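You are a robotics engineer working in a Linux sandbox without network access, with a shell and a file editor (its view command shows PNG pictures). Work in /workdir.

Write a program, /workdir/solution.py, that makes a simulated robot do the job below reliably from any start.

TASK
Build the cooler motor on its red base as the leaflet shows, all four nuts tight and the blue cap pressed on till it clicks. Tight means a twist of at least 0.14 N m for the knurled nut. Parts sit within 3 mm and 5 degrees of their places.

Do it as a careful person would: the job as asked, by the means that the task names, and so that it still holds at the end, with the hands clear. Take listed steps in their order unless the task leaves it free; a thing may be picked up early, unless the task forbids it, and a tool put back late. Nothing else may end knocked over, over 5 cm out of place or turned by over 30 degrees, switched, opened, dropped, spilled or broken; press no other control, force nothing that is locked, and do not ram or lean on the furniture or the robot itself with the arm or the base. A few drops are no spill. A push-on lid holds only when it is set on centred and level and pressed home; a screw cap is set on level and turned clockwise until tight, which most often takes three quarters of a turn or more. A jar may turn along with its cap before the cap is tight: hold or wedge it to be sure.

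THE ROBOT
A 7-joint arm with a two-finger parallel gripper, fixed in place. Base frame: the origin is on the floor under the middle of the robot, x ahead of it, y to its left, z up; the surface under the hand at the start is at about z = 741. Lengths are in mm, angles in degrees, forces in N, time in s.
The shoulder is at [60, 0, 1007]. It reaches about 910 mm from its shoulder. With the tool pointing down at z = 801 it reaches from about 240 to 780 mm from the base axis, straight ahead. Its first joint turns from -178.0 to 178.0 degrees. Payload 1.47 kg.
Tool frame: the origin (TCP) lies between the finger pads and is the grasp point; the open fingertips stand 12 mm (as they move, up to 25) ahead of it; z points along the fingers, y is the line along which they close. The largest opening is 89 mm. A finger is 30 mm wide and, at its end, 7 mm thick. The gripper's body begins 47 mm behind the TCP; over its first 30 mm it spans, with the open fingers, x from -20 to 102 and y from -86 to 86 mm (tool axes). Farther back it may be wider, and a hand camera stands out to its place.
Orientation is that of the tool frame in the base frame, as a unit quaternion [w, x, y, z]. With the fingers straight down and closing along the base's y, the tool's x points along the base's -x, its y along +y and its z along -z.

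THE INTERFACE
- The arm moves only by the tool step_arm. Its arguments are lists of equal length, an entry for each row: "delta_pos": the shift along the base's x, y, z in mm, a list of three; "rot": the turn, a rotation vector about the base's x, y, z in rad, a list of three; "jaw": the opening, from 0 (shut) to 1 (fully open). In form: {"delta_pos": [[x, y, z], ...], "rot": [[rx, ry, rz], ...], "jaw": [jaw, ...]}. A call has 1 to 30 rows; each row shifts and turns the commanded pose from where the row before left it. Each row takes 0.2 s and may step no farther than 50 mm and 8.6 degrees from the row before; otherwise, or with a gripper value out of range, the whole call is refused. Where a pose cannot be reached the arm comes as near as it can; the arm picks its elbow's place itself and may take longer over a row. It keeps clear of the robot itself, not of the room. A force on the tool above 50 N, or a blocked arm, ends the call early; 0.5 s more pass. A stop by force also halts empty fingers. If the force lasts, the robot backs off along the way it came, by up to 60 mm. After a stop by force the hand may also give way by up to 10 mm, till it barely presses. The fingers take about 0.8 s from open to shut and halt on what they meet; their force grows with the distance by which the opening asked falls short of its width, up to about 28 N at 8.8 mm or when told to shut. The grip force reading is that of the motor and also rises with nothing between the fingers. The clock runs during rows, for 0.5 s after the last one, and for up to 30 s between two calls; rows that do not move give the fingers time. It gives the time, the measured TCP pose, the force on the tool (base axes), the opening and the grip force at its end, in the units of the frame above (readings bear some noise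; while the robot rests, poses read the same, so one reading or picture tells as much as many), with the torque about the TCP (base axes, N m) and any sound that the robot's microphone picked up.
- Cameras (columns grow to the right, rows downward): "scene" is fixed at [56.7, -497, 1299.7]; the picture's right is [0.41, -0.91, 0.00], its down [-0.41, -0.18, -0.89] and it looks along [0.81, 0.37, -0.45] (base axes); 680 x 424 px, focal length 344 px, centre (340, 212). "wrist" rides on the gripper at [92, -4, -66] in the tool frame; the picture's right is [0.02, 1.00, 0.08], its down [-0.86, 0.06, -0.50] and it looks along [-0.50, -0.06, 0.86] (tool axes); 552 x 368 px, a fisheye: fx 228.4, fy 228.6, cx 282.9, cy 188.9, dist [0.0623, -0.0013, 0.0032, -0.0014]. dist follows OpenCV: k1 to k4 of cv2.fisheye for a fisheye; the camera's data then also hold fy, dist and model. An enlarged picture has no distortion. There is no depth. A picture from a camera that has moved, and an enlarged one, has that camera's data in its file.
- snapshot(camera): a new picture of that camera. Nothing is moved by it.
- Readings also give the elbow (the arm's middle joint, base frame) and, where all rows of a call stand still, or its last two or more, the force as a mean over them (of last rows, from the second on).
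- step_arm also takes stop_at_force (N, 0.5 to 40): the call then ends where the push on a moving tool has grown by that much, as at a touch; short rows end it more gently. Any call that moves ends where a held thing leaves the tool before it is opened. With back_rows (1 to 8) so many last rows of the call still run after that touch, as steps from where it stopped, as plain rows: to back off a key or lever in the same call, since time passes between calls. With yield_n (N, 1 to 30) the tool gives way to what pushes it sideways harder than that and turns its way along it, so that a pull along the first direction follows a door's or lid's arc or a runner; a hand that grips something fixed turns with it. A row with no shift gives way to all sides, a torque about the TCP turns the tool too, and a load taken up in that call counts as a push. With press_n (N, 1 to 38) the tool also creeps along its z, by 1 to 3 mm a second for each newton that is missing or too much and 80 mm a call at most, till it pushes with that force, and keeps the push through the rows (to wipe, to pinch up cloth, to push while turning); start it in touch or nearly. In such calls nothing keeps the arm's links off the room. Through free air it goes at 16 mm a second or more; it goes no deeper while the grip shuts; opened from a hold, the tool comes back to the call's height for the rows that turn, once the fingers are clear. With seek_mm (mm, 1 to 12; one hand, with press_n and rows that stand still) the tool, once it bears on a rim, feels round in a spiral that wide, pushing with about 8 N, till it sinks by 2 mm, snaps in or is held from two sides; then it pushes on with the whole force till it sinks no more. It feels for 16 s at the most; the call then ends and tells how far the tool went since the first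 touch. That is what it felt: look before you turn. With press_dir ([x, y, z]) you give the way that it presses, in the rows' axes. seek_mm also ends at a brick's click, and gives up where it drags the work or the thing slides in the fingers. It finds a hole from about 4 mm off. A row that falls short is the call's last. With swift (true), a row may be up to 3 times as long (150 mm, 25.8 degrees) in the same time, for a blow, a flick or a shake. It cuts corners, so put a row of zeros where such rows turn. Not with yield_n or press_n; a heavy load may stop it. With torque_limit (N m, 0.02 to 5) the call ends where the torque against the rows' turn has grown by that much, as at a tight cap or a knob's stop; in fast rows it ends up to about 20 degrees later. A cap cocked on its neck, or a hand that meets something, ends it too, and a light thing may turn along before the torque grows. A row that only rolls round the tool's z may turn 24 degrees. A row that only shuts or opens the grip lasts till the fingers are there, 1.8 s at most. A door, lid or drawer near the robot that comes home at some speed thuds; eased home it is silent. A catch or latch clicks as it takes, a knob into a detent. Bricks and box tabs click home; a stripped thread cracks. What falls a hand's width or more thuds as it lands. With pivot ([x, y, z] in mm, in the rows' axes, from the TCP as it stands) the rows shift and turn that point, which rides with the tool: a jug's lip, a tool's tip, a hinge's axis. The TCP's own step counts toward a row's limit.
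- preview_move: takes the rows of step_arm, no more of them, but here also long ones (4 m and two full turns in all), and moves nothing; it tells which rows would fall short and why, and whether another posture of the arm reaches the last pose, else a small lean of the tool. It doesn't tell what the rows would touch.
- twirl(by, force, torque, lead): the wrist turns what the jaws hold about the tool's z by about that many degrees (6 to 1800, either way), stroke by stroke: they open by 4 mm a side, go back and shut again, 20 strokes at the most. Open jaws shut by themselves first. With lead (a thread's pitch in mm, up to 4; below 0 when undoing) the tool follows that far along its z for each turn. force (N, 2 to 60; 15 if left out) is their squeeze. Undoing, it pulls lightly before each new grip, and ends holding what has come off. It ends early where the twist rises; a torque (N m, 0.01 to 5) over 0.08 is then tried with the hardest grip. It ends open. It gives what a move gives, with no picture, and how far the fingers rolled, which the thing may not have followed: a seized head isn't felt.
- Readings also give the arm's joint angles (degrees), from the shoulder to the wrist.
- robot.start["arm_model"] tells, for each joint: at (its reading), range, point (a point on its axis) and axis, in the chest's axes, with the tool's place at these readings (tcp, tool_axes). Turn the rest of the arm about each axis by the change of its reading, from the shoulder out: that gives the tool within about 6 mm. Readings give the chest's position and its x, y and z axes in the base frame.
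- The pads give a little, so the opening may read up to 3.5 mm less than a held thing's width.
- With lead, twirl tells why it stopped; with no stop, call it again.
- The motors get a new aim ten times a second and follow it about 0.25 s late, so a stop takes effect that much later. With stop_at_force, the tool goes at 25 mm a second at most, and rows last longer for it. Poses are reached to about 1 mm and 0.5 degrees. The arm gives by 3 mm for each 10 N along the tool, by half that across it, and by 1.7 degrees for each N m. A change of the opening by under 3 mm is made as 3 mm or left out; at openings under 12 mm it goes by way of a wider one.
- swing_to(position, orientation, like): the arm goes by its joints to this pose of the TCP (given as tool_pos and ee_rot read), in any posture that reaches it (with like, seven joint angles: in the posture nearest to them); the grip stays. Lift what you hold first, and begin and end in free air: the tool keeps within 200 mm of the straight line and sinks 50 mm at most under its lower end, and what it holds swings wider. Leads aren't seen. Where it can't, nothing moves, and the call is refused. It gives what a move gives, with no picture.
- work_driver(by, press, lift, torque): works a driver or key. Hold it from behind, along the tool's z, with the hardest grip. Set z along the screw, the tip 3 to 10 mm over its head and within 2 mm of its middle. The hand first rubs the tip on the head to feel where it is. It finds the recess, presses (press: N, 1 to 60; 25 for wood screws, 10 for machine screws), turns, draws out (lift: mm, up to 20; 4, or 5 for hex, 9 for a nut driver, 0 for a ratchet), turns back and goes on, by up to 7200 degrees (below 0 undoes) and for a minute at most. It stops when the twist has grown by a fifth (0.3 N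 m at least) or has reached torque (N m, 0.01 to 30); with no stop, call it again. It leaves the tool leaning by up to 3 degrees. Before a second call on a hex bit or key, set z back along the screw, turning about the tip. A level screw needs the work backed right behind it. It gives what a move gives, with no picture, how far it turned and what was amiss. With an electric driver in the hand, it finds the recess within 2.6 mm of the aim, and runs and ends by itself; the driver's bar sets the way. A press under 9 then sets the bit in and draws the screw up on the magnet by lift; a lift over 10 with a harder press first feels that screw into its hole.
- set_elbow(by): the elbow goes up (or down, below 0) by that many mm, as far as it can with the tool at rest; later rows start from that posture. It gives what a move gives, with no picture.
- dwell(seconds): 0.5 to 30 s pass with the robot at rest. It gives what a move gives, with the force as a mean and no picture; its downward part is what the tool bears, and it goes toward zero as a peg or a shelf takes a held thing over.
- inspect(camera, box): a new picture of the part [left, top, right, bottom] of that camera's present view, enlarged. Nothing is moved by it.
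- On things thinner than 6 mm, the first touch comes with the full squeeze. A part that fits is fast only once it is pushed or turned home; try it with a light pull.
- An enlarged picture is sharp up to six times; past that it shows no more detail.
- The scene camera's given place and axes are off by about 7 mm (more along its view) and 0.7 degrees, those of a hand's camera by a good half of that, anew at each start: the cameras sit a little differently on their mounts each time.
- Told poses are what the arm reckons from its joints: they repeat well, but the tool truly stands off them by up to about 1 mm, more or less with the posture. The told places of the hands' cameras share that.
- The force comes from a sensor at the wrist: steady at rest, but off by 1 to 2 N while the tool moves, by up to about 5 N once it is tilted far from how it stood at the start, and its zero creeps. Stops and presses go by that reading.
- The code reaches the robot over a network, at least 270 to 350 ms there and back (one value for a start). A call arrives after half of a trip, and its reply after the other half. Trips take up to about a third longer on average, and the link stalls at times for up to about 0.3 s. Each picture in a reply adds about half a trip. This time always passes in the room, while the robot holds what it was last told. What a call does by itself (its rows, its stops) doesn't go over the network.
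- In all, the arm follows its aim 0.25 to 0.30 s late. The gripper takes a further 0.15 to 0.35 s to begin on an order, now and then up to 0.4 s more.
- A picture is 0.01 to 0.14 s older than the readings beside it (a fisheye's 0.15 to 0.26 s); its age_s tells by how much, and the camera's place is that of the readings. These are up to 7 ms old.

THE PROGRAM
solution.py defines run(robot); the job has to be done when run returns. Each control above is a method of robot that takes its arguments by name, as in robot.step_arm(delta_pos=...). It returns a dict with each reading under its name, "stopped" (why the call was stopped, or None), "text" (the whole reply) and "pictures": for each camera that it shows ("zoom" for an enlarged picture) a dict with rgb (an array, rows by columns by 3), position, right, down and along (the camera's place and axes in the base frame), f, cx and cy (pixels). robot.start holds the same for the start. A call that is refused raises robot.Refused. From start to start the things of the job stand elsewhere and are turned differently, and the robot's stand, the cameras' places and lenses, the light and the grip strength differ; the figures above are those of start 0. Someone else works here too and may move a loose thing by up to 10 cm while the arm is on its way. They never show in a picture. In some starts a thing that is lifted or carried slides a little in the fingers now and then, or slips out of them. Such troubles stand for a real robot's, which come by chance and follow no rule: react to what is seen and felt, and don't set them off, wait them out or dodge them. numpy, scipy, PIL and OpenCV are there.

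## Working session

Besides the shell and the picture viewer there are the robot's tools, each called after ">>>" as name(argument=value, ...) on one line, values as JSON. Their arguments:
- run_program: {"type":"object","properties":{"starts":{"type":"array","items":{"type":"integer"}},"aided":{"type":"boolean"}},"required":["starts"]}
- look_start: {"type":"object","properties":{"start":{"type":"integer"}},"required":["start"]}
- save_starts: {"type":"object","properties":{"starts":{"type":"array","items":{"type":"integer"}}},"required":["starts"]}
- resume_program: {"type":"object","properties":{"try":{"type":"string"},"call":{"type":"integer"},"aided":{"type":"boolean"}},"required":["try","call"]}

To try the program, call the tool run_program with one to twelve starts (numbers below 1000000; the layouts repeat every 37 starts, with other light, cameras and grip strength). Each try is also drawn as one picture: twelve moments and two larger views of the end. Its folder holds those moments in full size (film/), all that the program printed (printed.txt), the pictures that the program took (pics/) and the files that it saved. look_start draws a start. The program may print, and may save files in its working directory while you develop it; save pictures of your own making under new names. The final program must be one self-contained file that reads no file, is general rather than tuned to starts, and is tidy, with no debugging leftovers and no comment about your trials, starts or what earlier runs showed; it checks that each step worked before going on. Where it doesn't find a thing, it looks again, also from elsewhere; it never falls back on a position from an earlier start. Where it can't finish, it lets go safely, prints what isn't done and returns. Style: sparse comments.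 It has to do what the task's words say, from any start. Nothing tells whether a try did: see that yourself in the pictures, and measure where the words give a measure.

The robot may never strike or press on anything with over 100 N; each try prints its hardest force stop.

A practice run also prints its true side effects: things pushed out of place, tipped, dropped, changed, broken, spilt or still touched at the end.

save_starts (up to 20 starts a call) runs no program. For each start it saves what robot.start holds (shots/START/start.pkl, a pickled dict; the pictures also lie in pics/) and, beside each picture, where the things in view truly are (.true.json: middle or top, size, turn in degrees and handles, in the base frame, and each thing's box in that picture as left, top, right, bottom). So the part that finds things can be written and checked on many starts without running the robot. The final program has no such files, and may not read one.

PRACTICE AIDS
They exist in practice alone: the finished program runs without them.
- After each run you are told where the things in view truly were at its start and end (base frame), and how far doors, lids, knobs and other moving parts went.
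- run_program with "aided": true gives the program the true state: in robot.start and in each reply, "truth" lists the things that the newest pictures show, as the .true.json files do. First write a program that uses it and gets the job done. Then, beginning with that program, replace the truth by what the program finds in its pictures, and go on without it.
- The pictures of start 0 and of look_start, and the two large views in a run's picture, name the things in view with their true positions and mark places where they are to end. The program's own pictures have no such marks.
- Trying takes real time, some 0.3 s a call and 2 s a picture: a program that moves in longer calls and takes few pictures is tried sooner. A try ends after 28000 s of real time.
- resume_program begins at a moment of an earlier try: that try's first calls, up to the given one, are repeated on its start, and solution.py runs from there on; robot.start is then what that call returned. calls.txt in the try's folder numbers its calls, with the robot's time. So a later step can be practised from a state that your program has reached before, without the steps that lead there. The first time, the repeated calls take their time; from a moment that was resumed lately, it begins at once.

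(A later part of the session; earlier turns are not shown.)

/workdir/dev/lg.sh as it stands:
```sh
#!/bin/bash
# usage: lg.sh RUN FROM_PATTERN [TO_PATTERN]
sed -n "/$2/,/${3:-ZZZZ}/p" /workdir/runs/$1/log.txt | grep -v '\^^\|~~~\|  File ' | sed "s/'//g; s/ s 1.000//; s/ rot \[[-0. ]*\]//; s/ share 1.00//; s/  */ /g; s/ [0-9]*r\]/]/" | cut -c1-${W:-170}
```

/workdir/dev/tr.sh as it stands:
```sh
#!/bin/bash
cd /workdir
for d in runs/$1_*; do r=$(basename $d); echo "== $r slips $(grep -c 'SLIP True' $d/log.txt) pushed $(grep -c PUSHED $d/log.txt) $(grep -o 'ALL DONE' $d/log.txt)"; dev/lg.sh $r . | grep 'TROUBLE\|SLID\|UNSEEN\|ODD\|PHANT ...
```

```bash
cd /workdir; dev/tr.sh 035
```

```text
== 035_start45 slips 7 pushed 2 
[288] UNSEEN rotor [ 632. -189.] level 66 tilt 0 from base [-210. -69.]
[413] UNSEEN rotor [412. 102.] level 23 tilt 90 from base [-38. 246.]
[413] PHANTOM rotor [405. 102. 752.] 100 0.618
[413] TROUBLE no rotor is found within reach
[436] PHANTOM rotor [410. 104. 752.] 100 0.587
[459] UNSEEN rotor [412. 102.] level 23 tilt 90 from base [-38. 247.]
[459] PHANTOM rotor [408. 104. 752.] 100 0.58
[459] TROUBLE given up: no rotor is found within reach
== 035_start46 slips 9 pushed 7 
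[64] TROUBLE the fingers did not close on the bearing
[299] SLID [-2.28 -0.34 0.03] [ 0.22 -1.26 -0. ] 0.716 0.639
[334] TROUBLE the rotor does not find its guide
[337] SLID [-2.92 0.11 -0.89] [-0.06 -2.12 0. ] 0.544 0.716
[371] TROUBLE the rotor is not on its guide
[392] UNSEEN rotor [ 591. -286.] level 79 tilt 0 from base [-137. -340.]
[392] PHANTOM rotor [ 594. -288. 805.] 0 0.482
[395] TROUBLE the rotor is not where it was
[443] UNSEEN rotor [ 591. -286.] level 79 tilt 0 from base [-138. -339.]
[443] TROUBLE no rotor is found within reach
[465] PHANTOM rotor [ 595. -289. 805.] 0 0.507
[525] SLID [ 0.01 -0.13 4.34] [ 0.08 -0.24 0. ] 0.659 0.673
[813] * {stopped: stopped in row 2: the force on the tool passed its limit at 61 N (the }
[1154] UNSEEN sleeve [631. 73.] level 148 tilt 28 from base [1. 4.]
[1223] TROUBLE the sleeve does not go home
== 035_start47 slips 18 pushed 1 ALL DONE
[559] TROUBLE the spacer left the fingers
[997] TROUBLE the fingers did not close on the nut
== 035_start48 slips 12 pushed 0 
[291] ODD rotor [623. -60.] level 92 tilt 11 from base [-4. 7.]
[422] SLID [-1.5 -0.17 2.08] [ 0.02 -0.41 0. ] 0.447 0.483
[553] UNSEEN spacer [658. -13.] level 27 tilt 7 from base [ 44. -26.]
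[565] TROUBLE the spacer is not on its guide
[658] ODD spacer [658. -13.] level 27 tilt 7 from base [ 44. -26.]
[693] ODD spacer [658. -13.] level 27 tilt 7 from base [ 45. -26.]
[789] TROUBLE no spacer is found within reach
[839] TROUBLE given up: no spacer is found within reach
== 035_start49 slips 16 pushed 2 
[667] UNSEEN sleeve [818. 240.] level 8 tilt 0 from base [234. 71.]
[752] SLID [0.53 0. 1.88] [-0.01 0.27 -0.01] 0.869 0.929
[968] UNSEEN sleeve [818. 240.] level 8 tilt 0 from base [233. 72.]
[1003] UNSEEN sleeve [818. 240.] level 8 tilt 0 from base [234. 72.]
[1118] TROUBLE the nut is not where it was
[1165] TROUBLE no nut is found within reach
[1211] TROUBLE given up: no nut is found within reach
== 035_start50 slips 11 pushed 1 
[108] TROUBLE the spacer left the fingers
[456] SLID [-1.47 0.47 0.62] [-0.09 -0.32 0. ] 0.643 0.491
[538] UNSEEN spacer [602. -15.] level 19 tilt 90 from base [-2. 40.]
[747] TROUBLE no spacer is found within reach
[834] PHANTOM spacer [198. 657. 753.] 90 0.551
[846] TROUBLE the fingers did not close on the spacer
[890] PHANTOM spacer [193. 661. 753.] 90 0.531
[893] TROUBLE the spacer is not where it was
[937] TROUBLE given up: no spacer is found within reach
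== 035_start51 slips 6 pushed 3 ALL DONE
[433] TROUBLE the fingers did not close on the bearing
[857] SLID [ 0.97 0.06 -1.35] [-0.25 -1.56 -0. ] 0.494 0.461
== 035_start52 slips 17 pushed 4 ALL DONE
[1180] UNSEEN sleeve [668. 81.] level 10 tilt 90 from base [ 37. 104.]
[1191] TROUBLE the sleeve is not on its guide
[1330] UNSEEN fan [ 673. -117.] level 19 tilt 9 from base [ -3. -91.]
[1330] PHANTOM fan [ 672. -116. 760.] 0 0.625
== 035_start53 slips 18 pushed 2 
[403] UNSEEN rotor [601. 3.] level 61 tilt 20 from base [-66. -16.]
[403] PHANTOM rotor [596. -2. 799.] 0 0.372
[413] TROUBLE the fingers did not close on the rotor
[1389] UNSEEN fan [765. -36.] level 11 tilt 180 from base [ -46. -187.]
[1400] TROUBLE the fan is not on its guide
[1443] TROUBLE no fan is found within reach
[1531] TROUBLE given up: no fan is found within reach
== 035_start54 slips 21 pushed 2 ALL DONE
[532] TROUBLE the fingers did not close on the bearing
[1197] ODD fan [ 548. -298.] level 23 tilt 15 from base [ -57. -198.]
[1303] SLID [-3.43 -0.08 -1.28] [ -0.01 -11.02 0. ] 0.333 0.22
[1309] TROUBLE the cap is not where it was
== 035_start56 slips 10 pushed 3 
[799] TROUBLE the fingers did not close on the nut
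[959] TROUBLE no nut is found within reach
[1004] TROUBLE given up: no nut is found within reach
== 035_start80 slips 16 pushed 0 
[321] SLID [-2.47 -0.08 3.8 ] [-0.06 -0.89 -0. ] 0.525 0.522
[373] ODD rotor [627. -89.] level 92 tilt 25 from base [-11. -11.]
[404] TROUBLE the rotor is not where it was
[508] SLID [ 0.13 0.61 -0.39] [0.12 1.72 0. ] 0.503 0.526
[713] TROUBLE the spacer is not where it was
[1222] TROUBLE the fingers did not close on the nut
[1340] UNSEEN sleeve [812. 250.] level 9 tilt 90 from base [ 344. -170.]
[1340] TROUBLE no sleeve is found within reach
[1429] TROUBLE given up: no sleeve is found within reach
```

```bash
cd /workdir && ls && wc -l src/* dev/*.py dev/*.sh && ls runs | tail -30
```

```text
__pycache__
dev
pics
runs
shots
solution.py
src
start0
   127 src/a_geom.py
   246 src/b_fit.py
   108 src/c_shapes.py
   205 src/d_arm.py
   157 src/e_find.py
    95 src/f_room.py
   899 src/g_job.py
    21 dev/cal1.py
    39 dev/cal2.py
    31 dev/common.py
    24 dev/det1.py
    32 dev/dims.py
    37 dev/dims2.py
    18 dev/e1.py
    38 dev/e2.py
    23 dev/e3.py
    20 dev/e4.py
    20 dev/e5.py
     8 dev/ed.py
    32 dev/inj.py
    52 dev/lib0.py
    39 dev/mc.py
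    14 dev/mont.py
     8 dev/nn.py
    38 dev/notes.py
    13 dev/pp.py
    19 dev/st.py
     9 dev/t1.py
     8 dev/t2.py
    76 dev/tail.py
     2 dev/x1.py
    19 dev/x2.py
    22 dev/x3.py
     8 dev/x4.py
     3 dev/lg.sh
     3 dev/mk.sh
     3 dev/tr.sh
  2516 total
028_start23
028_start24
028_start26
028_start37
028_start38
028_start39
028_start40
028_start41
028_start42
028_start43
028_start44
028_start55
029_start37
030_start20
031_start24
032_start39
033_start38
034_start44
035_start45
035_start46
035_start47
035_start48
035_start49
035_start50
035_start51
035_start52
035_start53
035_start54
035_start56
035_start80
```

```bash
cd /workdir && cat src/a_geom.py src/b_fit.py src/c_shapes.py
```

```text
"""Builds the cooler motor: finds the parts with the wrist camera and fits them in the leaflet's order."""
import contextlib
import copy
from collections import namedtuple
from functools import lru_cache

import cv2
import numpy as np
from scipy import ndimage
from scipy.optimize import least_squares
from scipy.spatial.transform import Rotation

cv2.setNumThreads(1)

UP = np.array([0.0, 0.0, 1.0])


class Trouble(Exception):
    """A step that did not work."""


class Lost(Trouble):
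    """Things are not where they were last seen."""


class Short(Trouble):
    """The arm does not reach a pose from its present posture."""


class Stuck(Trouble):
    """A part is on its guide but does not go home."""


# ---------------------------------------------------------------- geometry

def unit(v):
    return v / (np.linalg.norm(v, axis=-1, keepdims=True) + 1e-12)


def norm(v):
    return float(np.linalg.norm(v))


def wrap(angle, period=360.0):
    return (angle + period / 2) % period - period / 2


def turn(axis, degrees):
    return Rotation.from_rotvec(np.radians(degrees) * np.asarray(axis, float)).as_matrix()


def from_rotvec(w):
    return Rotation.from_rotvec(w).as_matrix()


def rotvec(R):
    return Rotation.from_matrix(R).as_rotvec()


def heading(v):
    return float(np.degrees(np.arctan2(v[1], v[0])))


def along(degrees):
    return np.array([np.cos(np.radians(degrees)), np.sin(np.radians(degrees)), 0.0])


def at_height(p, z):
    return np.array([p[0], p[1], z], float)


def aligning(a, b):
    """The smallest rotation that takes direction a to direction b."""
    w = np.cross(a, b)
    return from_rotvec(unit(w) * np.arctan2(norm(w), a @ b))


def tool_axes(yaw, lean=0.0):
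    """Fingers down with the camera towards yaw; lean swings the fingertips towards the camera's side."""
    return turn(UP, yaw) @ turn([0, 1, 0], -lean) @ np.diag([1.0, -1.0, -1.0])


class Pose:
    """Place, axes and scale of a thing."""

    def __init__(self, p, R=None, s=1.0):
        self.p = np.array(p, float)
        self.R = np.eye(3) if R is None else np.array(R, float)
        self.s = s
        self.score = self.share = 0.0

    def __call__(self, points):
        return self.s * np.asarray(points, float) @ self.R.T + self.p

    def __matmul__(self, other):
        return Pose(self(other.p), self.R @ other.R, self.s * other.s)

    def inverse(self):
        return Pose(-self.R.T @ self.p / self.s, self.R.T, 1 / self.s)

    def shifted(self, d):
        return Pose(self.p + d, self.R, self.s)

    def turned(self, R, about):
        """Turned by R round one of its own points."""
        pivot = self(about)
        return Pose(pivot + R @ (self.p - pivot), R @ self.R, self.s)

    def spun(self, degrees, about=(0, 0, 0), axis=UP):
        return self.turned(turn(axis, degrees), about)

    @property
    def yaw(self):
        return heading(self.R[:, 0])

    @property
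    def tilt(self):
        return float(np.degrees(np.arccos(np.clip(self.R[2, 2], -1, 1))))

    @property
    def lying(self):
        return self.tilt > 70


def upright(p, yaw=0.0, s=1.0):
    return Pose(p, turn(UP, yaw), s)


# ---------------------------------------------------------------- pictures and edge fitting

def sample(image, uv):
    uv = np.asarray(uv, np.float32)
    return cv2.remap(image, uv[..., 0], uv[..., 1], cv2.INTER_LINEAR, borderMode=cv2.BORDER_CONSTANT)


class View:
    """An enlarged wrist picture, with the pose of the tool and of the camera on it."""

    def __init__(self, picture, tool, mount, width):
        self.rgb = np.asarray(picture["rgb"], np.uint8)
        self.f = picture["f"]
        self.c = np.array([picture["cx"], picture["cy"]]) - 0.5
        self.tool, self.mount, self.width = tool, mount, width

    @property
    def camera(self):
        return self.tool @ self.mount

    def corrected(self, mount, slant):
        view = copy.copy(self)
        view.tool, view.mount = slanted(self.tool, slant), mount
        return view

    def project(self, points):
        q = self.camera.inverse()(points)
        return self.c + self.f * q[..., :2] / np.maximum(q[..., 2:], 1.0)

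    def ray(self, uv):
        q = (np.asarray(uv, float) - self.c) / self.f
        return unit(np.concatenate([q, np.ones_like(q[..., :1])], -1)) @ self.camera.R.T

    def on_plane(self, uv, z):
        d, eye = self.ray(uv), self.camera.p
        return eye + d * (z - eye[2]) / np.minimum(d[..., 2:], -0.05)

    def pixels_per_mm(self, point):
        return self.f / max(self.camera.inverse()(point)[2], 1.0)

    def shows(self, points, margin=3):
        """Which points lie in the picture and not behind the hand."""
        uv = self.project(points)
        seen = np.all((uv > margin) & (uv < np.array(self.rgb.shape[1::-1]) - 1 - margin), axis=-1)
        local = self.tool.inverse()(points)
        for low, high in hand_boxes(self.width):
            seen &= ~behind_box(self.mount.p, local, low, high)
        return seen

    def response(self, uv, normal, sign, blur):
        """The slope across edges at uv (edges by samples): as it is, and as a share of the whole slope."""
        gx, gy, strength = slopes(self, max(1.0, round(blur * 2) / 2))
        g = sample(gx, uv) * normal[:, None, :1] + sample(gy, uv) * normal[:, None, 1:]
        value = np.sqrt((g * g).mean(-1))
        wrong = np.einsum("ijk,ik->ij", g, sign) > 0
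        value = np.where(wrong, -value, value)
        return value, value / np.maximum(sample(strength, uv), 0.1)


@lru_cache(maxsize=3)
def slopes(view, blur):
    soft = cv2.GaussianBlur(view.rgb.astype(np.float32), (0, 0), blur)
    gx = cv2.Scharr(soft, cv2.CV_32F, 1, 0, scale=1 / 32)
    gy = cv2.Scharr(soft, cv2.CV_32F, 0, 1, scale=1 / 32)
    grey = np.full((1, 3), 1 / 3, np.float32)
    floor = (0.5 + 0.012 * cv2.transform(soft, grey)) * float(1.5 / np.hypot(blur, 1.1))
    return gx, gy, np.sqrt(cv2.transform(gx * gx + gy * gy, grey) + floor ** 2)


def behind_box(eye, points, low, high):
    d = points - eye
    d = np.where(np.abs(d) < 1e-9, 1e-9, d)
    a, b = (low - eye) / d, (high - eye) / d
    near, far = np.minimum(a, b).max(-1), np.maximum(a, b).min(-1)
    return (near < far) & (far > 0) & (near < 1)


def behind_cylinder(eye, points, x, y, r, z0, z1):
    d = points - eye
    e = eye[:2] - (x, y)
    a, b = (d[:, :2] ** 2).sum(1) + 1e-9, d[:, :2] @ e
    disc = b * b - a * (e @ e - r * r)
    root = np.sqrt(np.maximum(disc, 0))
    dz = np.where(np.abs(d[:, 2]) < 1e-9, 1e-9, d[:, 2])
    t0, t1 = (z0 - eye[2]) / dz, (z1 - eye[2]) / dz
    near = np.maximum((-b - root) / a, np.minimum(t0, t1))
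    far = np.minimum((-b + root) / a, np.maximum(t0, t1))
    return (disc > 0) & (near < far) & (far > 0) & (near < 1)


def finger_tip(width):
    """How far the fingertips stand ahead of the TCP at this opening."""
    return float(np.sqrt(55.0 ** 2 - (width / 2 - 8.9) ** 2) - 29.5)


def hand_boxes(width):
    """Pads, finger backs and linkage as boxes in the tool frame."""
    h, tip = width / 2, finger_tip(width)
    side = [(15.5, h, h + 7.5, tip - 41, tip), (9, h + 7, h + 15, tip - 41, tip - 6),
            (15.5, h + 2, h + 20, tip - 56, tip - 41), (8, h + 18, h + 33, tip - 66, tip - 50),
            (8, h + 18, min(h + 51, 88), -85, tip - 62)]
    return [(np.array([-x, min(k * y0, k * y1), z0]), np.array([x, max(k * y0, k * y1), z1]))
            for x, y0, y1, z0, z1 in side for k in (1, -1)]


# An edge's sign is the way that the colour changes from its outer to its inner side.
BRIGHT, DARK, ANY = (1, 1, 1), (-1, -1, -1), (0, 0, 0)
RED, NOT_RED, BLUE, YELLOW = (1, -1, 0), (-1, 1, 0), (-1, 0, 1), (1, 1, -2)


def ring(r, z, sign, at=(0, 0), n=40, arc=(0, 360)):
    """Edge samples are rows of point, tangent, outward direction and sign."""
    a = np.radians(arc[0] + (np.arange(n) + 0.5) * (arc[1] - arc[0]) / n)
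    out = np.stack([np.cos(a), np.sin(a), 0 * a], 1)
    return np.hstack([out * r + (*at, z), np.cross(UP, out), out, np.tile(sign, (n, 1))])


def line(p, q, out, sign, n=10):
    p, q = np.array(p, float), np.array(q, float)
    t = (np.arange(n)[:, None] + 0.5) / n
    return np.hstack([p + t * (q - p), np.tile([*unit(q - p), *out, *sign], (n, 1))])


def repeated(count, *edges):
    edges = np.vstack(edges)
    return np.vstack([np.hstack([edges[:, i:i + 3] @ turn(UP, 360 * k / count).T for i in (0, 3, 6)]
                                + [edges[:, 9:]]) for k in range(count)])


class Shape:
    """Edges of a thing, cylinders whose outlines show (walls) and cylinders that hide edges (solids).

    A soft shape is shaded towards its outline instead of ending at a sharp edge.
    """

    def __init__(self, edges, walls=(), solids=(), soft=False):
        self.edges, self.walls, self.solids, self.soft = np.vstack(edges), list(walls), list(solids), soft
        self.middle = np.array([0, 0, np.median(self.edges[:, 2])])

    def seen_in(self, view, pose):
        eye = pose.inverse()(view.camera.p)
        rows = [self.edges]
        for x, y, r, z0, z1, sign in self.walls:
            d = eye[:2] - (x, y)
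            if norm(d) > r + 0.15 * abs(eye[2] - z1):
                for k in (1, -1):
                    out = along(heading(d) + k * np.degrees(np.arccos(r / norm(d))))
                    rows.append(line(out * r + (x, y, z0), out * r + (x, y, z1), out, sign))
        rows = np.vstack(rows)
        for x, y, r, z0, z1 in self.solids:
            rows = rows[~behind_cylinder(eye, rows[:, :3], x, y, r - 0.15, z0 + 0.15, z1 - 0.15)]
        total = max(len(rows), 1)
        rows = rows[view.shows(pose(rows[:, :3] + 0.4 * rows[:, 6:9]))]
        points = pose(rows[:, :3])
        uv = view.project(points)
        tangent = unit(view.project(points + 0.1 * rows[:, 3:6] @ pose.R.T) - uv)
        normal = np.stack([-tangent[:, 1], tangent[:, 0]], 1)
        outward = view.project(points + 0.1 * rows[:, 6:9] @ pose.R.T) - uv
        normal *= np.where((normal * outward).sum(1) < 0, -1, 1)[:, None]
        return points, uv, normal.astype(np.float32), rows[:, 9:].astype(np.float32), len(rows) / total


def search(view, shape, poses, reach):
    """The best of these poses, each also shifted in the picture by up to reach mm, and its score."""
    best = -1.0, poses[0]
    for pose in poses:
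        middle = pose(shape.middle)
        span = reach * view.pixels_per_mm(middle)
        step = max(1.5, span / 20)
        _, uv, normal, sign, share = shape.seen_in(view, pose)
        if len(uv) < 8:
            continue
        grid = np.arange(-int(span / step), int(span / step) + 1) * step
        shifts = np.stack(np.meshgrid(grid, grid), -1).reshape(-1, 2)
        scores = view.response(uv[:, None] + shifts, normal, sign, 0.6 * step)[1].mean(0) * min(1, share / 0.5)
        k = int(scores.argmax())
        if scores[k] > best[0]:
            found = view.on_plane(view.project(middle) + shifts[k], middle[2])
            best = float(scores[k]), pose.shifted(found - middle)
    return best


def edge_offsets(view, uv, normal, sign, reach):
    """For each edge sample, how many pixels along its normal the picture's edge lies, and how clear it is."""
    t = np.linspace(-reach, reach, 2 * int(min(reach * 2, 14)) + 1)
    value, share = view.response(uv[:, None] + t[:, None] * normal[:, None], normal, sign, reach / 6)
    peak = (value[:, 1:-1] >= value[:, :-2]) & (value[:, 1:-1] > value[:, 2:]) & (value[:, 1:-1] > 0)
    merit = np.sqrt(np.abs(value)) * share ** 2 * np.exp(-(t / reach) ** 2)
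    k = (merit[:, 1:-1] * peak).argmax(1) + 1
    i = np.arange(len(uv))
    a, b, c = value[i, k - 1], value[i, k], value[i, k + 1]
    fine = np.clip(0.5 * (a - c) / np.minimum(a - 2 * b + c, -1e-6), -1, 1)
    return t[k] + fine * (t[1] - t[0]), peak[i, k - 1] * np.clip(share[i, k], 0, 1) ** 4


def soft_score(view, shape, pose):
    """How well the picture's slopes agree with the outline on all of its sides."""
    _, uv, normal, sign, _ = shape.seen_in(view, pose)
    if len(uv) < 8:
        return 0.0
    blur = 0.4 * view.pixels_per_mm(pose(shape.middle))
    agree = np.clip(view.response(uv[:, None], normal, sign, blur)[1], 0, 1) ** 3
    return float(agree.mean() - norm(((agree - agree.mean()) * normal).mean(0)))


def fit(views, shape, start, sigma, frame=np.eye(3), reach=1.0):
    """Moves the shape onto the pictures' edges. sigma limits shift (mm), turn (degrees) and scale, in frame's axes.

    The pose that comes back has a score: the share of its visible edges that were found.
    """
    sigma = np.maximum(np.array(sigma, float) * [1, 1, 1, *np.radians([1, 1, 1]), 1], 1e-7)
    pose, total = Pose(start.p, start.R, start.s), np.zeros(7)
    for scale in (1, 1, 0.6, 0.35, 0.2, 0.1, 0):
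        middle = pose(shape.middle)
        rows, errors, weights, limits, shares = [], [], [], [], []
        for view in views:
            points, uv, normal, sign, share = shape.seen_in(view, pose)
            shares.append(share)
            if len(uv) < 8:
                continue
            density = view.pixels_per_mm(middle)
            window = max(2.5, 0.3 * density, reach * scale * density)
            error, weight = edge_offsets(view, uv, normal, sign, window)
            g = np.stack([((view.project(points + 0.1 * e) - uv) * normal).sum(1) * 10 for e in np.eye(3)], 1)
            arm = points - middle
            rows.append(np.hstack([g @ frame, np.cross(arm, g) @ frame, (g * arm).sum(1, keepdims=True)]))
            errors.append(error), weights.append(weight), limits.append(np.full(len(uv), window))
        if not rows:
            return pose
        J, error, weight, window = np.vstack(rows) * sigma, *map(np.concatenate, (errors, weights, limits))
        x = np.zeros(7)
        for soft in (0.6, 0.3, 0.2, 0.2):
            w = weight / (1 + ((error - J @ x) / (soft * window)) ** 2) ** 2
            x = np.linalg.solve(J.T @ (J * w[:, None]) + np.eye(7), J.T @ (w * error) - total)
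        left = (error - J @ x) / window
        total += x
        x *= sigma
        R, s = from_rotvec(frame @ x[3:6]) @ pose.R, pose.s * (1 + x[6])
        pose = Pose(middle + frame @ x[:3] - s * R @ shape.middle, R, s)
        pose.score = float(np.mean(np.sqrt(weight) * np.exp(-(left / 0.55) ** 2)))
        pose.share = float(np.mean(shares))
    if shape.soft:
        pose.score = soft_score(views[0], shape, pose)
    return pose


# ---------------------------------------------------------------- the parts, in mm at scale 1

PITCH = 32.0
STUD_TOP = 103.8
SEAT_TOP = 26.1
CORNERS = [(PITCH, PITCH), (-PITCH, PITCH), (-PITCH, -PITCH), (PITCH, -PITCH)]
DIAGONAL, ACROSS = along(45), along(135)

PLATE_EDGES = repeated(4, line((59.7, -44, 12.3), (59.7, 44, 12.3), (1, 0, 0), RED, 16),
                       ring(15.2, 12.3, RED, (44.5, 44.5), 4, (0, 90)))
STUD_TIPS = repeated(4, ring(1.9, STUD_TOP, ANY, CORNERS[0], 16))

SHAPES = {
    "plate": Shape([PLATE_EDGES, ring(16.6, 26.1, DARK, n=30), ring(19.85, 25.6, BRIGHT, n=30)]),
    "base": Shape([PLATE_EDGES, STUD_TIPS, ring(16.6, 26.1, DARK), ring(19.85, 25.6, BRIGHT)]),
    "stud": Shape([ring(1.9, 0, ANY), ring(2.9, -1.0, ANY)], [(0, 0, 2.9, -14, -2, ANY)], [(0, 0, 1.9, -9, 0)]),
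    "shaft": Shape([ring(4.3, 0, ANY), ring(5.82, -1.5, ANY)], solids=[(0, 0, 4.3, -9, 0)]),
    "stand": Shape([ring(33.3, 17.9, RED, n=60), ring(8.6, 17.9, DARK, n=16)]),
    "board": Shape([repeated(2, line((45.7, -85, 9.5), (45.7, 85, 9.5), (1, 0, 0), RED, 30),
                             line((-45, 85.3, 9.5), (45, 85.3, 9.5), (0, 1, 0), RED, 20))]),
    "bearing": Shape([ring(13.0, 9.6, DARK, n=60), ring(8.66, 9.6, BRIGHT), ring(6.0, 8.3, DARK, n=24),
                      ring(15.5, 8.6, BRIGHT, n=24)]),
    "spacer": Shape([ring(3.25, 25.8, DARK), ring(6.15, 26.1, BRIGHT)], [(0, 0, 6.25, 1, 25, ANY)]),
    "stator": Shape([repeated(4, ring(3.55, 29.0, DARK, CORNERS[0], 20)),
                     repeated(4, line((40.2, -31, 29.0), (40.2, 31, 29.0), (1, 0, 0), ANY, 14)),
                     repeated(4, ring(8.7, 29.0, ANY, (31.5, 31.5), 4, (0, 90)))],
                    solids=[(0, 0, 36.5, 29, 38)]),
    "rotor": Shape([ring(4.3, 128.2, ANY, n=24), ring(5.82, 126.7, ANY, n=24), ring(20.2, 40.9, BRIGHT, n=48),
                    ring(22.4, 37, ANY, n=32)],
                   [(0, 0, 5.85, 42, 125, ANY), (0, 0, 22.4, 19, 35, ANY)], [(0, 0, 5.85, 40, 126), (0, 0, 21, 37, 40.5)]),
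    "bracket": Shape([repeated(4, ring(3.5, 4.8, NOT_RED, CORNERS[0], 16)),
                      repeated(4, ring(8.4, 5.5, RED, CORNERS[0], 14, (-60, 150))),
                      repeated(4, *[line(22 * DIAGONAL + k * 6.95 * ACROSS + 5.5 * UP,
                                         38 * DIAGONAL + k * 6.95 * ACROSS + 5.5 * UP, k * ACROSS, RED, 5) for k in (1, -1)]),
                      ring(16.85, 13.5, DARK), ring(20.05, 13.1, RED)], solids=[(0, 0, 20.2, 5, 13)]),
    "nut": Shape([ring(8.8, 11.85, BRIGHT, n=50), ring(3.25, 11.0, DARK, n=24)]),
    "sleeve": Shape([ring(6.1, 16.55, DARK), ring(6.87, 17.3, DARK, n=20), ring(9.2, 16.8, ANY), ring(9.2, 0.2, DARK)],
                    [(0, 0, 9.2, 1, 16, DARK)], [(0, 0, 9.2, 0, 16)]),
    "fan": Shape([ring(6.0, 20.1, DARK), ring(49.9, 2.5, BRIGHT, n=64), ring(14.3, 20.7, BRIGHT),
                  repeated(8, *[line((20, k * 1.05, 10.5), (48, k * 1.05, 10.5), (0, k, 0), BRIGHT, 4) for k in (1, -1)])]),
    "cap": Shape([ring(9.1, 15.6, BRIGHT), ring(10.7, 11.5, ANY), ring(10.6, 0.4, BLUE)],
                 [(0, 0, 10.7, 1, 11, BLUE)], [(0, 0, 10.6, 0, 11.5), (0, 0, 9.1, 0, 15.6)]),
}

# width: where it is gripped; grip: the fingertips' height on it; period: its symmetry, 0 if it is round.
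Part = namedtuple("Part", "count radius height width grip period")
PARTS = {
    "board": Part(1, 97, 20, 0, 0, 180),
    "stand": Part(1, 33.5, 18, 0, 0, 0),
    "fan": Part(1, 50, 20.8, 29, 12.5, 45),
    "stator": Part(1, 54, 41, 80.4, 11, 90),
    "bracket": Part(1, 54, 13.6, 40.4, 7, 90),
    "rotor": Part(1, 22.5, 128.2, 11.7, 93, 0),
    "bearing": Part(2, 15.3, 9.75, 30.5, 4, 0),
    "nut": Part(4, 10, 11.85, 19.3, 4.5, 0),
    "cap": Part(1, 10.7, 18, 21.4, 3, 0),
    "spacer": Part(8, 6.3, 26.6, 12.3, 15, 0),
    "sleeve": Part(1, 9.2, 17.3, 18.4, 6, 0),
}
BOARD_TOP = 9.6
PLATE_TOP = 12.7


def roller(r, z0, z1, sign):
    """The outline of a cylinder that is seen from the side."""
    ends = [ring(r, z, sign, n=20) for z in (z0, z1)]
    ends[0][:, 6:9], ends[1][:, 6:9] = -UP, UP
    middle = (z0 + z1) / 2
    return Shape(ends, [(0, 0, r, z0, middle, sign), (0, 0, r, middle, z1, sign)], [(0, 0, r, z0, z1)], soft=True)


# Parts that can lie on their side: tilt and height of the axis, and where along it the lowest finger corner goes.
Lying = namedtuple("Lying", "shape tilt height corner")
LYING = {
    "rotor": Lying(Shape([ring(22.4, 19.3, ANY), ring(21.2, 40.3, ANY), ring(21.2, 16, ANY, n=20),
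                          ring(5.82, 127, ANY, n=14), ring(5.82, 1.2, ANY, n=10)],
                         [(0, 0, 3.3, 46, 84, BRIGHT), (0, 0, 3.3, 84, 126, BRIGHT), (0, 0, 22.4, 19, 37, ANY)],
                         [(0, 0, 22.4, 19.3, 37), (0, 0, 21.2, 16, 40.3), (0, 0, 5.82, 126, 127), (0, 0, 5.82, 1.2, 16)], soft=True),
                   100.3, 28.4, 68),
    "spacer": Lying(roller(5.6, 0.3, 26.3, BRIGHT), 90, 6.25, 18.5),
    "sleeve": Lying(roller(9.2, 0.4, 16.9, DARK), 90, 9.2, 16),
    "nut": Lying(roller(9.2, 0.3, 11.6, YELLOW), 90, 9.6, 11),
    "cap": Lying(roller(10.2, 0.3, 15.8, BLUE), 90, 10.7, 11.5),
}


def shape_of(kind, pose):
    return LYING[kind].shape if pose.lying else SHAPES[kind]


# The leaflet's steps, with heights of each part's underside above that of the base: where it meets its guide (mouth),
# where it is surely on it (caught), how far it is led by the fingers (release) and where it ends (home).
Step = namedtuple("Step", "kind guide mouth caught release home")
SHAFT_TOP = 148.3
STEPS = {
    "lower bearing": Step("bearing", "seat", SEAT_TOP, 25.3, 23.0, 18.3),
    "lower spacer": Step("spacer", "stud", STUD_TOP, 98.0, 19.0, PLATE_TOP),
    "stator": Step("stator", "seat", 92.4, 86.0, 27.9, 27.9),
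    "rotor": Step("rotor", "seat", 52.0, 24.0, 20.1, 20.1),
    "upper spacer": Step("spacer", "stud", STUD_TOP, 98.0, 56.9, 56.9),
    "bracket": Step("bracket", "shaft", SHAFT_TOP, 98.0, 83.4, 83.4),
    "upper bearing": Step("bearing", "shaft", SHAFT_TOP, 146.7, 142.0, 89.3),
    "nut": Step("nut", "stud", STUD_TOP, 98.5, 95.5, 89.2),
    "sleeve": Step("sleeve", "shaft", SHAFT_TOP, 145.0, 99.2, 99.2),
    "fan": Step("fan", "shaft", SHAFT_TOP, 145.0, 116.2, 116.2),
    "cap": Step("cap", "shaft", SHAFT_TOP, 147.0, 141.0, 136.8),
}
```

```bash
cd /workdir && cat src/d_arm.py src/e_find.py
```

```text
# ---------------------------------------------------------------- the arm

SHOULDER = np.array([60.0, 0.0, 1007.0])
FULL_OPEN = 88.7
GIVE = 0.7  # mm that the arm yields for each newton from below


def azimuth(p):
    return heading(p - SHOULDER)


def stretch(p, R):
    """How far the wrist is from the shoulder at this tool pose; the straight arm measures 649 mm."""
    d = p - 247 * R[:, 2] - SHOULDER
    axial = d @ R[:, 2]
    return float(np.hypot(axial, norm(d - axial * R[:, 2]) - 76))


def lean_and_yaw(pose):
    lean = aligning(-UP, pose.R[:, 2])
    outward = azimuth(pose.p)
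    return rotvec(lean), outward + wrap(heading(lean.T @ pose.R[:, 0]) - outward)


def within_reach(pose):
    while stretch(pose.p, pose.R) > 639:
        pose = pose.shifted(-2 * along(azimuth(pose.p)))
    return pose


def path(start, goal, step, ease=True):
    """Poses along a straight line; the yaw never passes the wrist's end stop."""
    (lean0, yaw0), (lean1, yaw1) = lean_and_yaw(start), lean_and_yaw(goal)
    rows = max(norm(goal.p - start.p) / step, np.hypot(yaw1 - yaw0, np.degrees(norm(lean1 - lean0))) / 7, 0.01)
    speeds = np.ones(int(np.ceil(rows)))
    if ease and rows * step > 8:
        speeds = np.r_[0.3, 0.7, np.ones(int(np.ceil(max(rows - 2, 0)))), 0.65, 0.3, 0.05]
    return [Pose(start.p + t * (goal.p - start.p),
                 from_rotvec(lean0 + t * (lean1 - lean0)) @ tool_axes(yaw0 + t * (yaw1 - yaw0)))
            for t in np.cumsum(speeds) / speeds.sum()]


def roll(start, yaw, p, rate=23.0):
    """Poses that turn the upright tool round its own axis to this yaw, while it goes to p."""
    by = yaw - lean_and_yaw(start)[1]
    return [Pose(start.p + t * (p - start.p), start.R @ turn(UP, -t * by))
            for t in np.linspace(0, 1, int(abs(by) / rate) + 2)[1:]]


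def slanted(pose, slant):
    """The true pose of a tool that leans by slant (degrees, round its outward and sideways axes) more than it reads."""
    return Pose(pose.p, from_rotvec(turn(UP, azimuth(pose.p)) @ np.radians([*slant, 0])) @ pose.R)


def camera_pose(picture):
    axes = np.array([picture["right"], picture["down"], picture["along"]]).T
    return Pose(picture["position"], Rotation.from_matrix(axes).as_matrix())


class Arm:
    def __init__(self, robot):
        self.robot, self.slant, self.sounds = robot, (0, 0), ""
        self.read(robot.start)
        self.aim, self.samples, self.zero = self.tool, 1, self.force
        self.jaw = min(1.0, self.width / FULL_OPEN)
        self.lens = robot.snapshot(camera="wrist")["pictures"]["wrist"]
        self.told_mount = self.mount = self.tool.inverse() @ camera_pose(self.lens)

    def call(self, control, **arguments):
        try:
            return getattr(self.robot, control)(**arguments)
        except self.robot.Refused as refusal:
            raise Trouble(f"{control} was refused: {refusal}") from None

    def read(self, reply):
        w, x, y, z = reply["ee_rot"]
        self.tool = slanted(Pose(reply["tool_pos"], Rotation.from_quat([x, y, z, w]).as_matrix()), self.slant)
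        self.width = reply["grip_width"]
        self.force = np.array(reply["wrist_force"], float)
        self.twist = reply["torque"][2]
        self.sounds += str(reply.get("heard") or "")
        self.reply = reply
        return reply

    def lost_aim(self):
        self.aim, self.samples = self.tool, 0

    def rows(self, poses, touching=False, **options):
        """Runs through the poses; the aim is kept in step with where the arm lands on average."""
        for i in range(0, len(poses), 30):
            chain = [self.aim] + poses[i:i + 30]
            reply = self.read(self.call(
                "step_arm",
                delta_pos=[(b.p - a.p).round(5).tolist() for a, b in zip(chain, chain[1:])],
                rot=[rotvec(b.R @ a.R.T).round(7).tolist() for a, b in zip(chain, chain[1:])],
                jaw=[self.jaw] * (len(chain) - 1), **options))
            self.aim = chain[-1]
            if reply["stopped"] and "stop_at_force" in options:
                nearest = min(chain, key=lambda pose: norm(pose.p - self.tool.p))
                self.aim, self.samples = Pose(at_height(nearest.p, self.tool.p[2]), nearest.R), min(self.samples, 1)
                break
            if reply["stopped"] or norm(self.tool.p - self.aim.p) > 20 + norm(self.force):
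                self.lost_aim()
                break
            if not options and not touching and norm(chain[-1].p - chain[0].p) > 10:
                self.samples = min(self.samples + 1, 6)
                self.aim = Pose(self.aim.p + (self.tool.p - self.aim.p) / self.samples,
                                from_rotvec(rotvec(self.tool.R @ self.aim.R.T) / self.samples) @ self.aim.R)
        return reply["stopped"]

    def follow(self, *goals, step=45, through=()):
        """Straight moves through free air, from one pose to the next; through are rows that come before them."""
        poses, carrying = [self.aim, *through], self.jaw == 0 and self.width > 2.5
        for goal in goals:
            poses += path(poses[-1], goal, min(step, 28) if carrying else step)
        stopped = self.rows(poses[1:] + poses[-1:])
        for _ in range(3):
            if not stopped and 1.5 < norm(self.tool.p - goal.p) < 25:
                self.lost_aim()
                stopped = self.rows(path(self.aim, goal, step) + [goal])
        if stopped and "left the tool" in stopped:
            log("SLIP", carrying, self.tool.p, goal.p)
            if carrying:
                raise Lost("the part slipped out of the fingers")
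            self.follow(*goals, step=step)
        elif stopped:
            raise Trouble(f"the arm was {stopped}")
        elif norm(self.tool.p - goal.p) > 5 or norm(rotvec(self.tool.R @ goal.R.T)) > 0.06:
            self.lost_aim()
            raise Short("the arm does not reach its goal")
        self.zero = self.force

    def go(self, p, R=None, step=45):
        self.follow(Pose(p, self.aim.R if R is None else R), step=step)

    def lift(self, by, step=20):
        self.follow(within_reach(self.aim.shifted(by * UP)), step=step)

    def feel(self, p, force, step=3.0):
        """A slow move that ends at a touch; tells whether it did."""
        return bool(self.rows(path(self.aim, Pose(p, self.aim.R), step, ease=False), stop_at_force=force))

    def push(self, force, floor, home=None):
        """Bears down until the tool is at floor or pushes this hard, then eases off; gives the height reached.

        Under load the arm also yields outwards, so the aim is led inwards to keep the side force near zero.
        With home, the tool steers for that point once it is in touch, and stops early when it stalls there.
        """
        reach = self.aim.p - SHOULDER
        lead, stuck = along(heading(reach)) * (reach[2] - 50) / norm(reach[:2]), 0.7
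        for _ in range(40):
            load, height = self.force - self.zero, self.tool.p[2]
            if load[2] > force - 1 or height < floor + 0.3:
                break
            aside = 0.3 * load
            if home is not None and load[2] > 4:
                if load[2] > 25 and stuck > 0.95 and height < home[2] + 0.8:
                    break
                aside += 0.8 * (1 if load[2] < 13 else 1 - stuck) * (home - self.tool.p)
            step = float(np.clip(GIVE * (force - load[2]), 1.2, 6 if load[2] > 8 else 4))
            if self.rows([self.aim.shifted(at_height(aside, 0) + step * (stuck * lead - UP))] * 2):
                break
            stuck = float(np.clip(1 - (height - self.tool.p[2]) / step, 0.2, 1))
            log("   push", self.force - self.zero, self.tool.p, self.aim.p - self.tool.p)
        reached = self.tool.p
        self.rows(path(self.aim, Pose(reached, self.aim.R), 10, ease=False), touching=True)
        return reached[2]

    def grip(self, width):
        self.jaw = float(np.clip(width / FULL_OPEN, 0, 1))
        self.rows([self.aim])
        return self.width

    def weigh(self):
        self.read(self.call("dwell", seconds=0.5))
        return self.force

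    def unwind(self, p, R):
        """Goes by the joints into the plain posture, with the elbow up."""
        outward = azimuth(p)
        x, y, z, w = Rotation.from_matrix(R).as_quat().tolist()
        like = [outward, 20, 0, 90, 0, 70, outward - lean_and_yaw(Pose(p, R))[1]]
        self.read(self.call("swing_to", position=np.asarray(p, float).tolist(), orientation=[w, x, y, z], like=like))
        self.aim, self.samples = slanted(Pose(p, R), self.slant), 3
        if self.reply["stopped"] or norm(self.tool.p - p) > 3:
            self.lost_aim()

    def look(self, point, radius):
        """An enlarged picture of a ball round the point."""
        lens = self.lens
        centre = (self.tool @ self.mount).inverse()(point)
        side = aligning(UP, unit(centre))
        q = centre + radius * np.array([along(a) for a in range(0, 360, 30)]) @ side.T
        theta = np.arctan2(np.hypot(q[:, 0], q[:, 1]), q[:, 2])
        bent = theta * (1 + sum(k * theta ** (2 * i + 2) for i, k in enumerate(lens["dist"])))
        uv = unit(q[:, :2]) * bent[:, None] * (lens["f"], lens["fy"]) + (lens["cx"], lens["cy"])
        size = np.array(lens["rgb"].shape[1::-1])
        low = np.clip(uv.min(0), 0, size - 24)
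        high = np.clip(uv.max(0), low + 24, size)
        reply = self.call("inspect", camera="wrist", box=[int(round(v)) for v in (*low, *high)])
        picture = reply["pictures"]["zoom"]
        tool = slanted(camera_pose(picture) @ self.told_mount.inverse(), self.slant)
        return View(picture, tool, self.mount, self.width)


# ---------------------------------------------------------------- finding things

def top_view(view, z, step):
    """The picture as seen from straight above at height z, the place of each of its pixels, and which are seen."""
    corners = view.on_plane(np.array([[0, 0], [0, 1], [1, 0], [1, 1]]) * view.rgb.shape[1::-1], z)
    low, high = corners.min(0), corners.max(0)
    x, y = np.meshgrid(np.arange(low[0], high[0], step), np.arange(low[1], high[1], step))
    points = np.stack([x, y, np.full_like(x, z)], -1)
    shrink = step * view.pixels_per_mm(corners.mean(0))
    image = sample(cv2.GaussianBlur(view.rgb.astype(np.float32), (0, 0), max(0.8 * shrink, 0.8)), view.project(points))
    seen = cv2.resize(view.shows(points[::4, ::4]).astype(np.float32), x.shape[::-1]) > 0.99
    return image, points, ndimage.binary_erosion(seen, iterations=2)


def scan(view, shape, poses, step, count):
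    """Likely places of the shape anywhere in the picture, as (score, pose); poses give its height and turns."""
    level = poses[0](shape.middle)[2]
    image, points, seen = top_view(view, level, step)
    slope = np.stack([cv2.Scharr(image, cv2.CV_32F, 1 - k, k, scale=1 / 32) for k in (0, 1)]) * seen[..., None]
    floor = 1.0 + 0.025 * image.mean(2)
    fields = {}
    for sign in {tuple(row) for row in shape.edges[:, 9:]} | {wall[5] for wall in shape.walls}:
        gx, gy = slope @ unit(np.array(sign if any(sign) else BRIGHT, np.float32))
        size = np.sqrt(gx * gx + gy * gy + floor ** 2)
        gx, gy = gx / size, gy / size
        fields[sign] = (-gx, -gy) if any(sign) else (gx * gx - gy * gy, 2 * gx * gy)
    centre = view.on_plane(np.array(view.rgb.shape[1::-1]) / 2, level)
    best, which = np.zeros(seen.shape, np.float32), np.zeros(seen.shape, int)
    for k, pose in enumerate(poses):
        _, uv, normal, signs, _ = shape.seen_in(view, pose.shifted(centre - pose(shape.middle)))
        if len(uv) < 8:
            continue
        flat = view.on_plane(uv, level)
        tx, ty = unit(view.on_plane(uv + normal[:, ::-1] * (1, -1), level) - flat)[:, :2].T
        nx, ny = ty, -tx
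        cells = np.round((flat - centre)[:, :2] / step).astype(int)
        half = np.abs(cells).max()
        score = np.zeros_like(best)
        for sign, pair in fields.items():
            mine = (signs == sign).all(1)
            for field, weight in zip(pair, (nx, ny) if any(sign) else (nx * nx - ny * ny, 2 * nx * ny)):
                kernel = np.zeros((2 * half + 1,) * 2, np.float32)
                np.add.at(kernel, (cells[mine, 1] + half, cells[mine, 0] + half), weight[mine] / len(uv))
                score += cv2.filter2D(field, -1, kernel, borderType=cv2.BORDER_CONSTANT)
        which[score > best] = k
        best = np.maximum(best, score)
    peaks = np.argwhere((best == ndimage.maximum_filter(best, 13)) & (best > 0.2))
    found = []
    for i, j in sorted(peaks, key=lambda ij: -best[tuple(ij)])[:count]:
        pose = poses[which[i, j]]
        found.append((float(best[i, j]), pose.shifted(points[i, j] - pose(shape.middle))))
    return found


def fit_askew(views, kind, point, depths, scale):
    """The pose of a part that may be tilted, from pictures from two sides; its middle is at one of the depths."""
    shape, fits, sigma = SHAPES[kind], [], [5, 5, 8, 8, 8, 8, 0]
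    step, count = (2.5, 17) if kind == "rotor" else (12, 4 if PARTS[kind].period else 6)
    tilts = [turn(along(a), k * step) for k in range(count) for a in np.arange(0, 360, 360 / max(6 * k, 1))]
    axes = [tilt @ turn(UP, yaw) for tilt in tilts for yaw in range(0, PARTS[kind].period or 1, 6)]
    grain = float(np.clip(PARTS[kind].radius / 15, 0.6, 1.5))
    for depth in depths:
        poses = [Pose(point - (depth + shape.middle[2]) * UP, R, scale) for R in axes]
        for _, pose in scan(views[0], shape, poses, grain, 2):
            fits.append(fit(views, shape, fit(views[:1], shape, pose, sigma, reach=2 * grain), sigma, reach=2 * grain))
            fits[-1].score *= min(1.0, fits[-1].share / 0.9)
    return max(fits, key=lambda pose: pose.score, default=Pose(point))


def calibrate(views, told, base, table=None):
    """The camera's true mount, the tool's slant and the base's pose, from pictures of the base from several sides."""
    marks = np.array([(k * x, k * y, z) for x, y in CORNERS for k, z in ((1.7, 12.3), (1, STUD_TOP))])

    def unpack(x):
        return told @ Pose(x[:3], from_rotvec(np.radians(x[3:6]))), x[6:8], upright(x[8:11], x[11], x[12] / 100)

    def misfit(x, seen):
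        mount, slant, pose = unpack(x)
        rest = [x[:3] / 4, x[3:8] / 0.4, [0 if table is None else (x[10] - table) / 0.05]]
        for view, points, rays in seen:
            q = view.corrected(mount, slant).camera.inverse()(pose(points))
            rest.append(np.cross(q, rays).ravel() / 0.2)
        return np.concatenate(rest)

    x = np.r_[np.zeros(8), base.p, base.yaw, 100 * base.s]
    for name, points, reach in (("plate", marks[::2], 20), ("base", marks, 3), ("base", marks, 1)):
        mount, slant, base = unpack(x)
        sizes = (0.94, 0.96, 0.98, 1, 1.02, 1.04, 1.06) if name == "plate" else (1,)
        seen = []
        for raw in views:
            view = raw.corrected(mount, slant)
            _, pose = search(view, SHAPES[name], [Pose(base.p, base.R, base.s * k) for k in sizes], reach)
            pose = fit([view], SHAPES[name], pose, [3, 3, 3, 0.5, 0.5, 2, 0], reach=min(reach, 2.5))
            if pose.score > 0.45:
                seen.append((raw, points, unit(view.camera.inverse()(pose(points)))))
        if len(seen) < 5:
            raise Trouble("the base does not show well enough to calibrate the camera")
        result = least_squares(misfit, x, args=(seen,), loss="soft_l1")
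        x = result.x
    log("calibrated", x, 0.2 * float(np.sqrt(np.mean(result.fun[9:] ** 2))))
    if np.sqrt(np.mean(result.fun[9:] ** 2)) > 2:
        raise Trouble("the pictures of the base do not agree")
    return unpack(x)


def colour(view, points):
    points = points[view.shows(points)]
    if not len(points):
        return np.ones(3)
    return np.median(sample(view.rgb, view.project(points)[None])[0], axis=0) + 4


def colour_fits(view, kind, pose):
    """Whether the thing's colour suits its kind."""
    probes = {"plate": (56, 12), "bracket": (18.5, 13.5), "nut": (6.5, 11.8), "cap": (6, 16), "sleeve": (6, 16)}
    if pose.lying:
        probes = {name: (3, PARTS[name].height / 2) for name in LYING}
    if kind not in probes:
        return True
    r, g, b = colour(view, pose(ring(*probes[kind], ANY)[:, :3]))
    if kind == "nut":
        return g > max(1.1 * b, 0.68 * r) and r > 0.95 * g or b > 215
    if kind == "cap":
        return b > 1.35 * r and b > 1.15 * g
    if kind == "sleeve":
        return g < 0.9 * colour(view, pose.p + ring(24, 0, ANY)[:, :3])[1] and g < np.median(view.rgb[::8, ::8, 1]) + 4
    return (r > 1.3 * g) == (kind in ("plate", "bracket"))


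def find_leaflet(views, z):
    """The two ends of the leaflet's foot: the longest straight step from table to paper."""
    step = 2.0
    x, y = np.meshgrid(np.arange(600, 1100, step), np.arange(-520, 520, step), indexing="ij")
    points = np.stack([x, y, np.full_like(x, z)], -1)
    light, nearest = np.full(x.shape, np.nan, np.float32), np.full(x.shape, np.inf)
    for view in views:
        distance = np.linalg.norm(points - view.camera.p, axis=-1)
        better = view.shows(points) & (distance < nearest)
        light[better] = np.log(sample(view.rgb, view.project(points)).min(-1) + 10.0)[better]
        nearest[better] = distance[better]
    light = ndimage.median_filter(light, 3)
    longest, ends = 250 / step, None
    u, v = np.meshgrid(np.arange(-160, 160, step), np.arange(-480, 480, step), indexing="ij")
    for yaw in np.arange(-45, 45, 1.0):
        grid = np.array([830, 0, z]) + u[..., None] * along(yaw) + v[..., None] * along(yaw + 90)
        image = ndimage.map_coordinates(light, [(grid[..., 0] - 600) / step, (grid[..., 1] + 520) / step],
                                        order=0, cval=np.nan)
        rises = np.minimum(image[7:-2], image[9:]) - np.maximum(image[3:-6], image[:-9]) > 0.25
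        rises = ndimage.binary_closing(rises, np.ones((1, 8)))
        runs, count = ndimage.label(rises, [[0, 0, 0], [1, 1, 1], [0, 0, 0]])
        for rows, columns in ndimage.find_objects(runs):
            if columns.stop - columns.start > longest:
                longest = columns.stop - columns.start
                ends = grid[rows.start + 5, [columns.start, columns.stop - 1]]
    return ends
```

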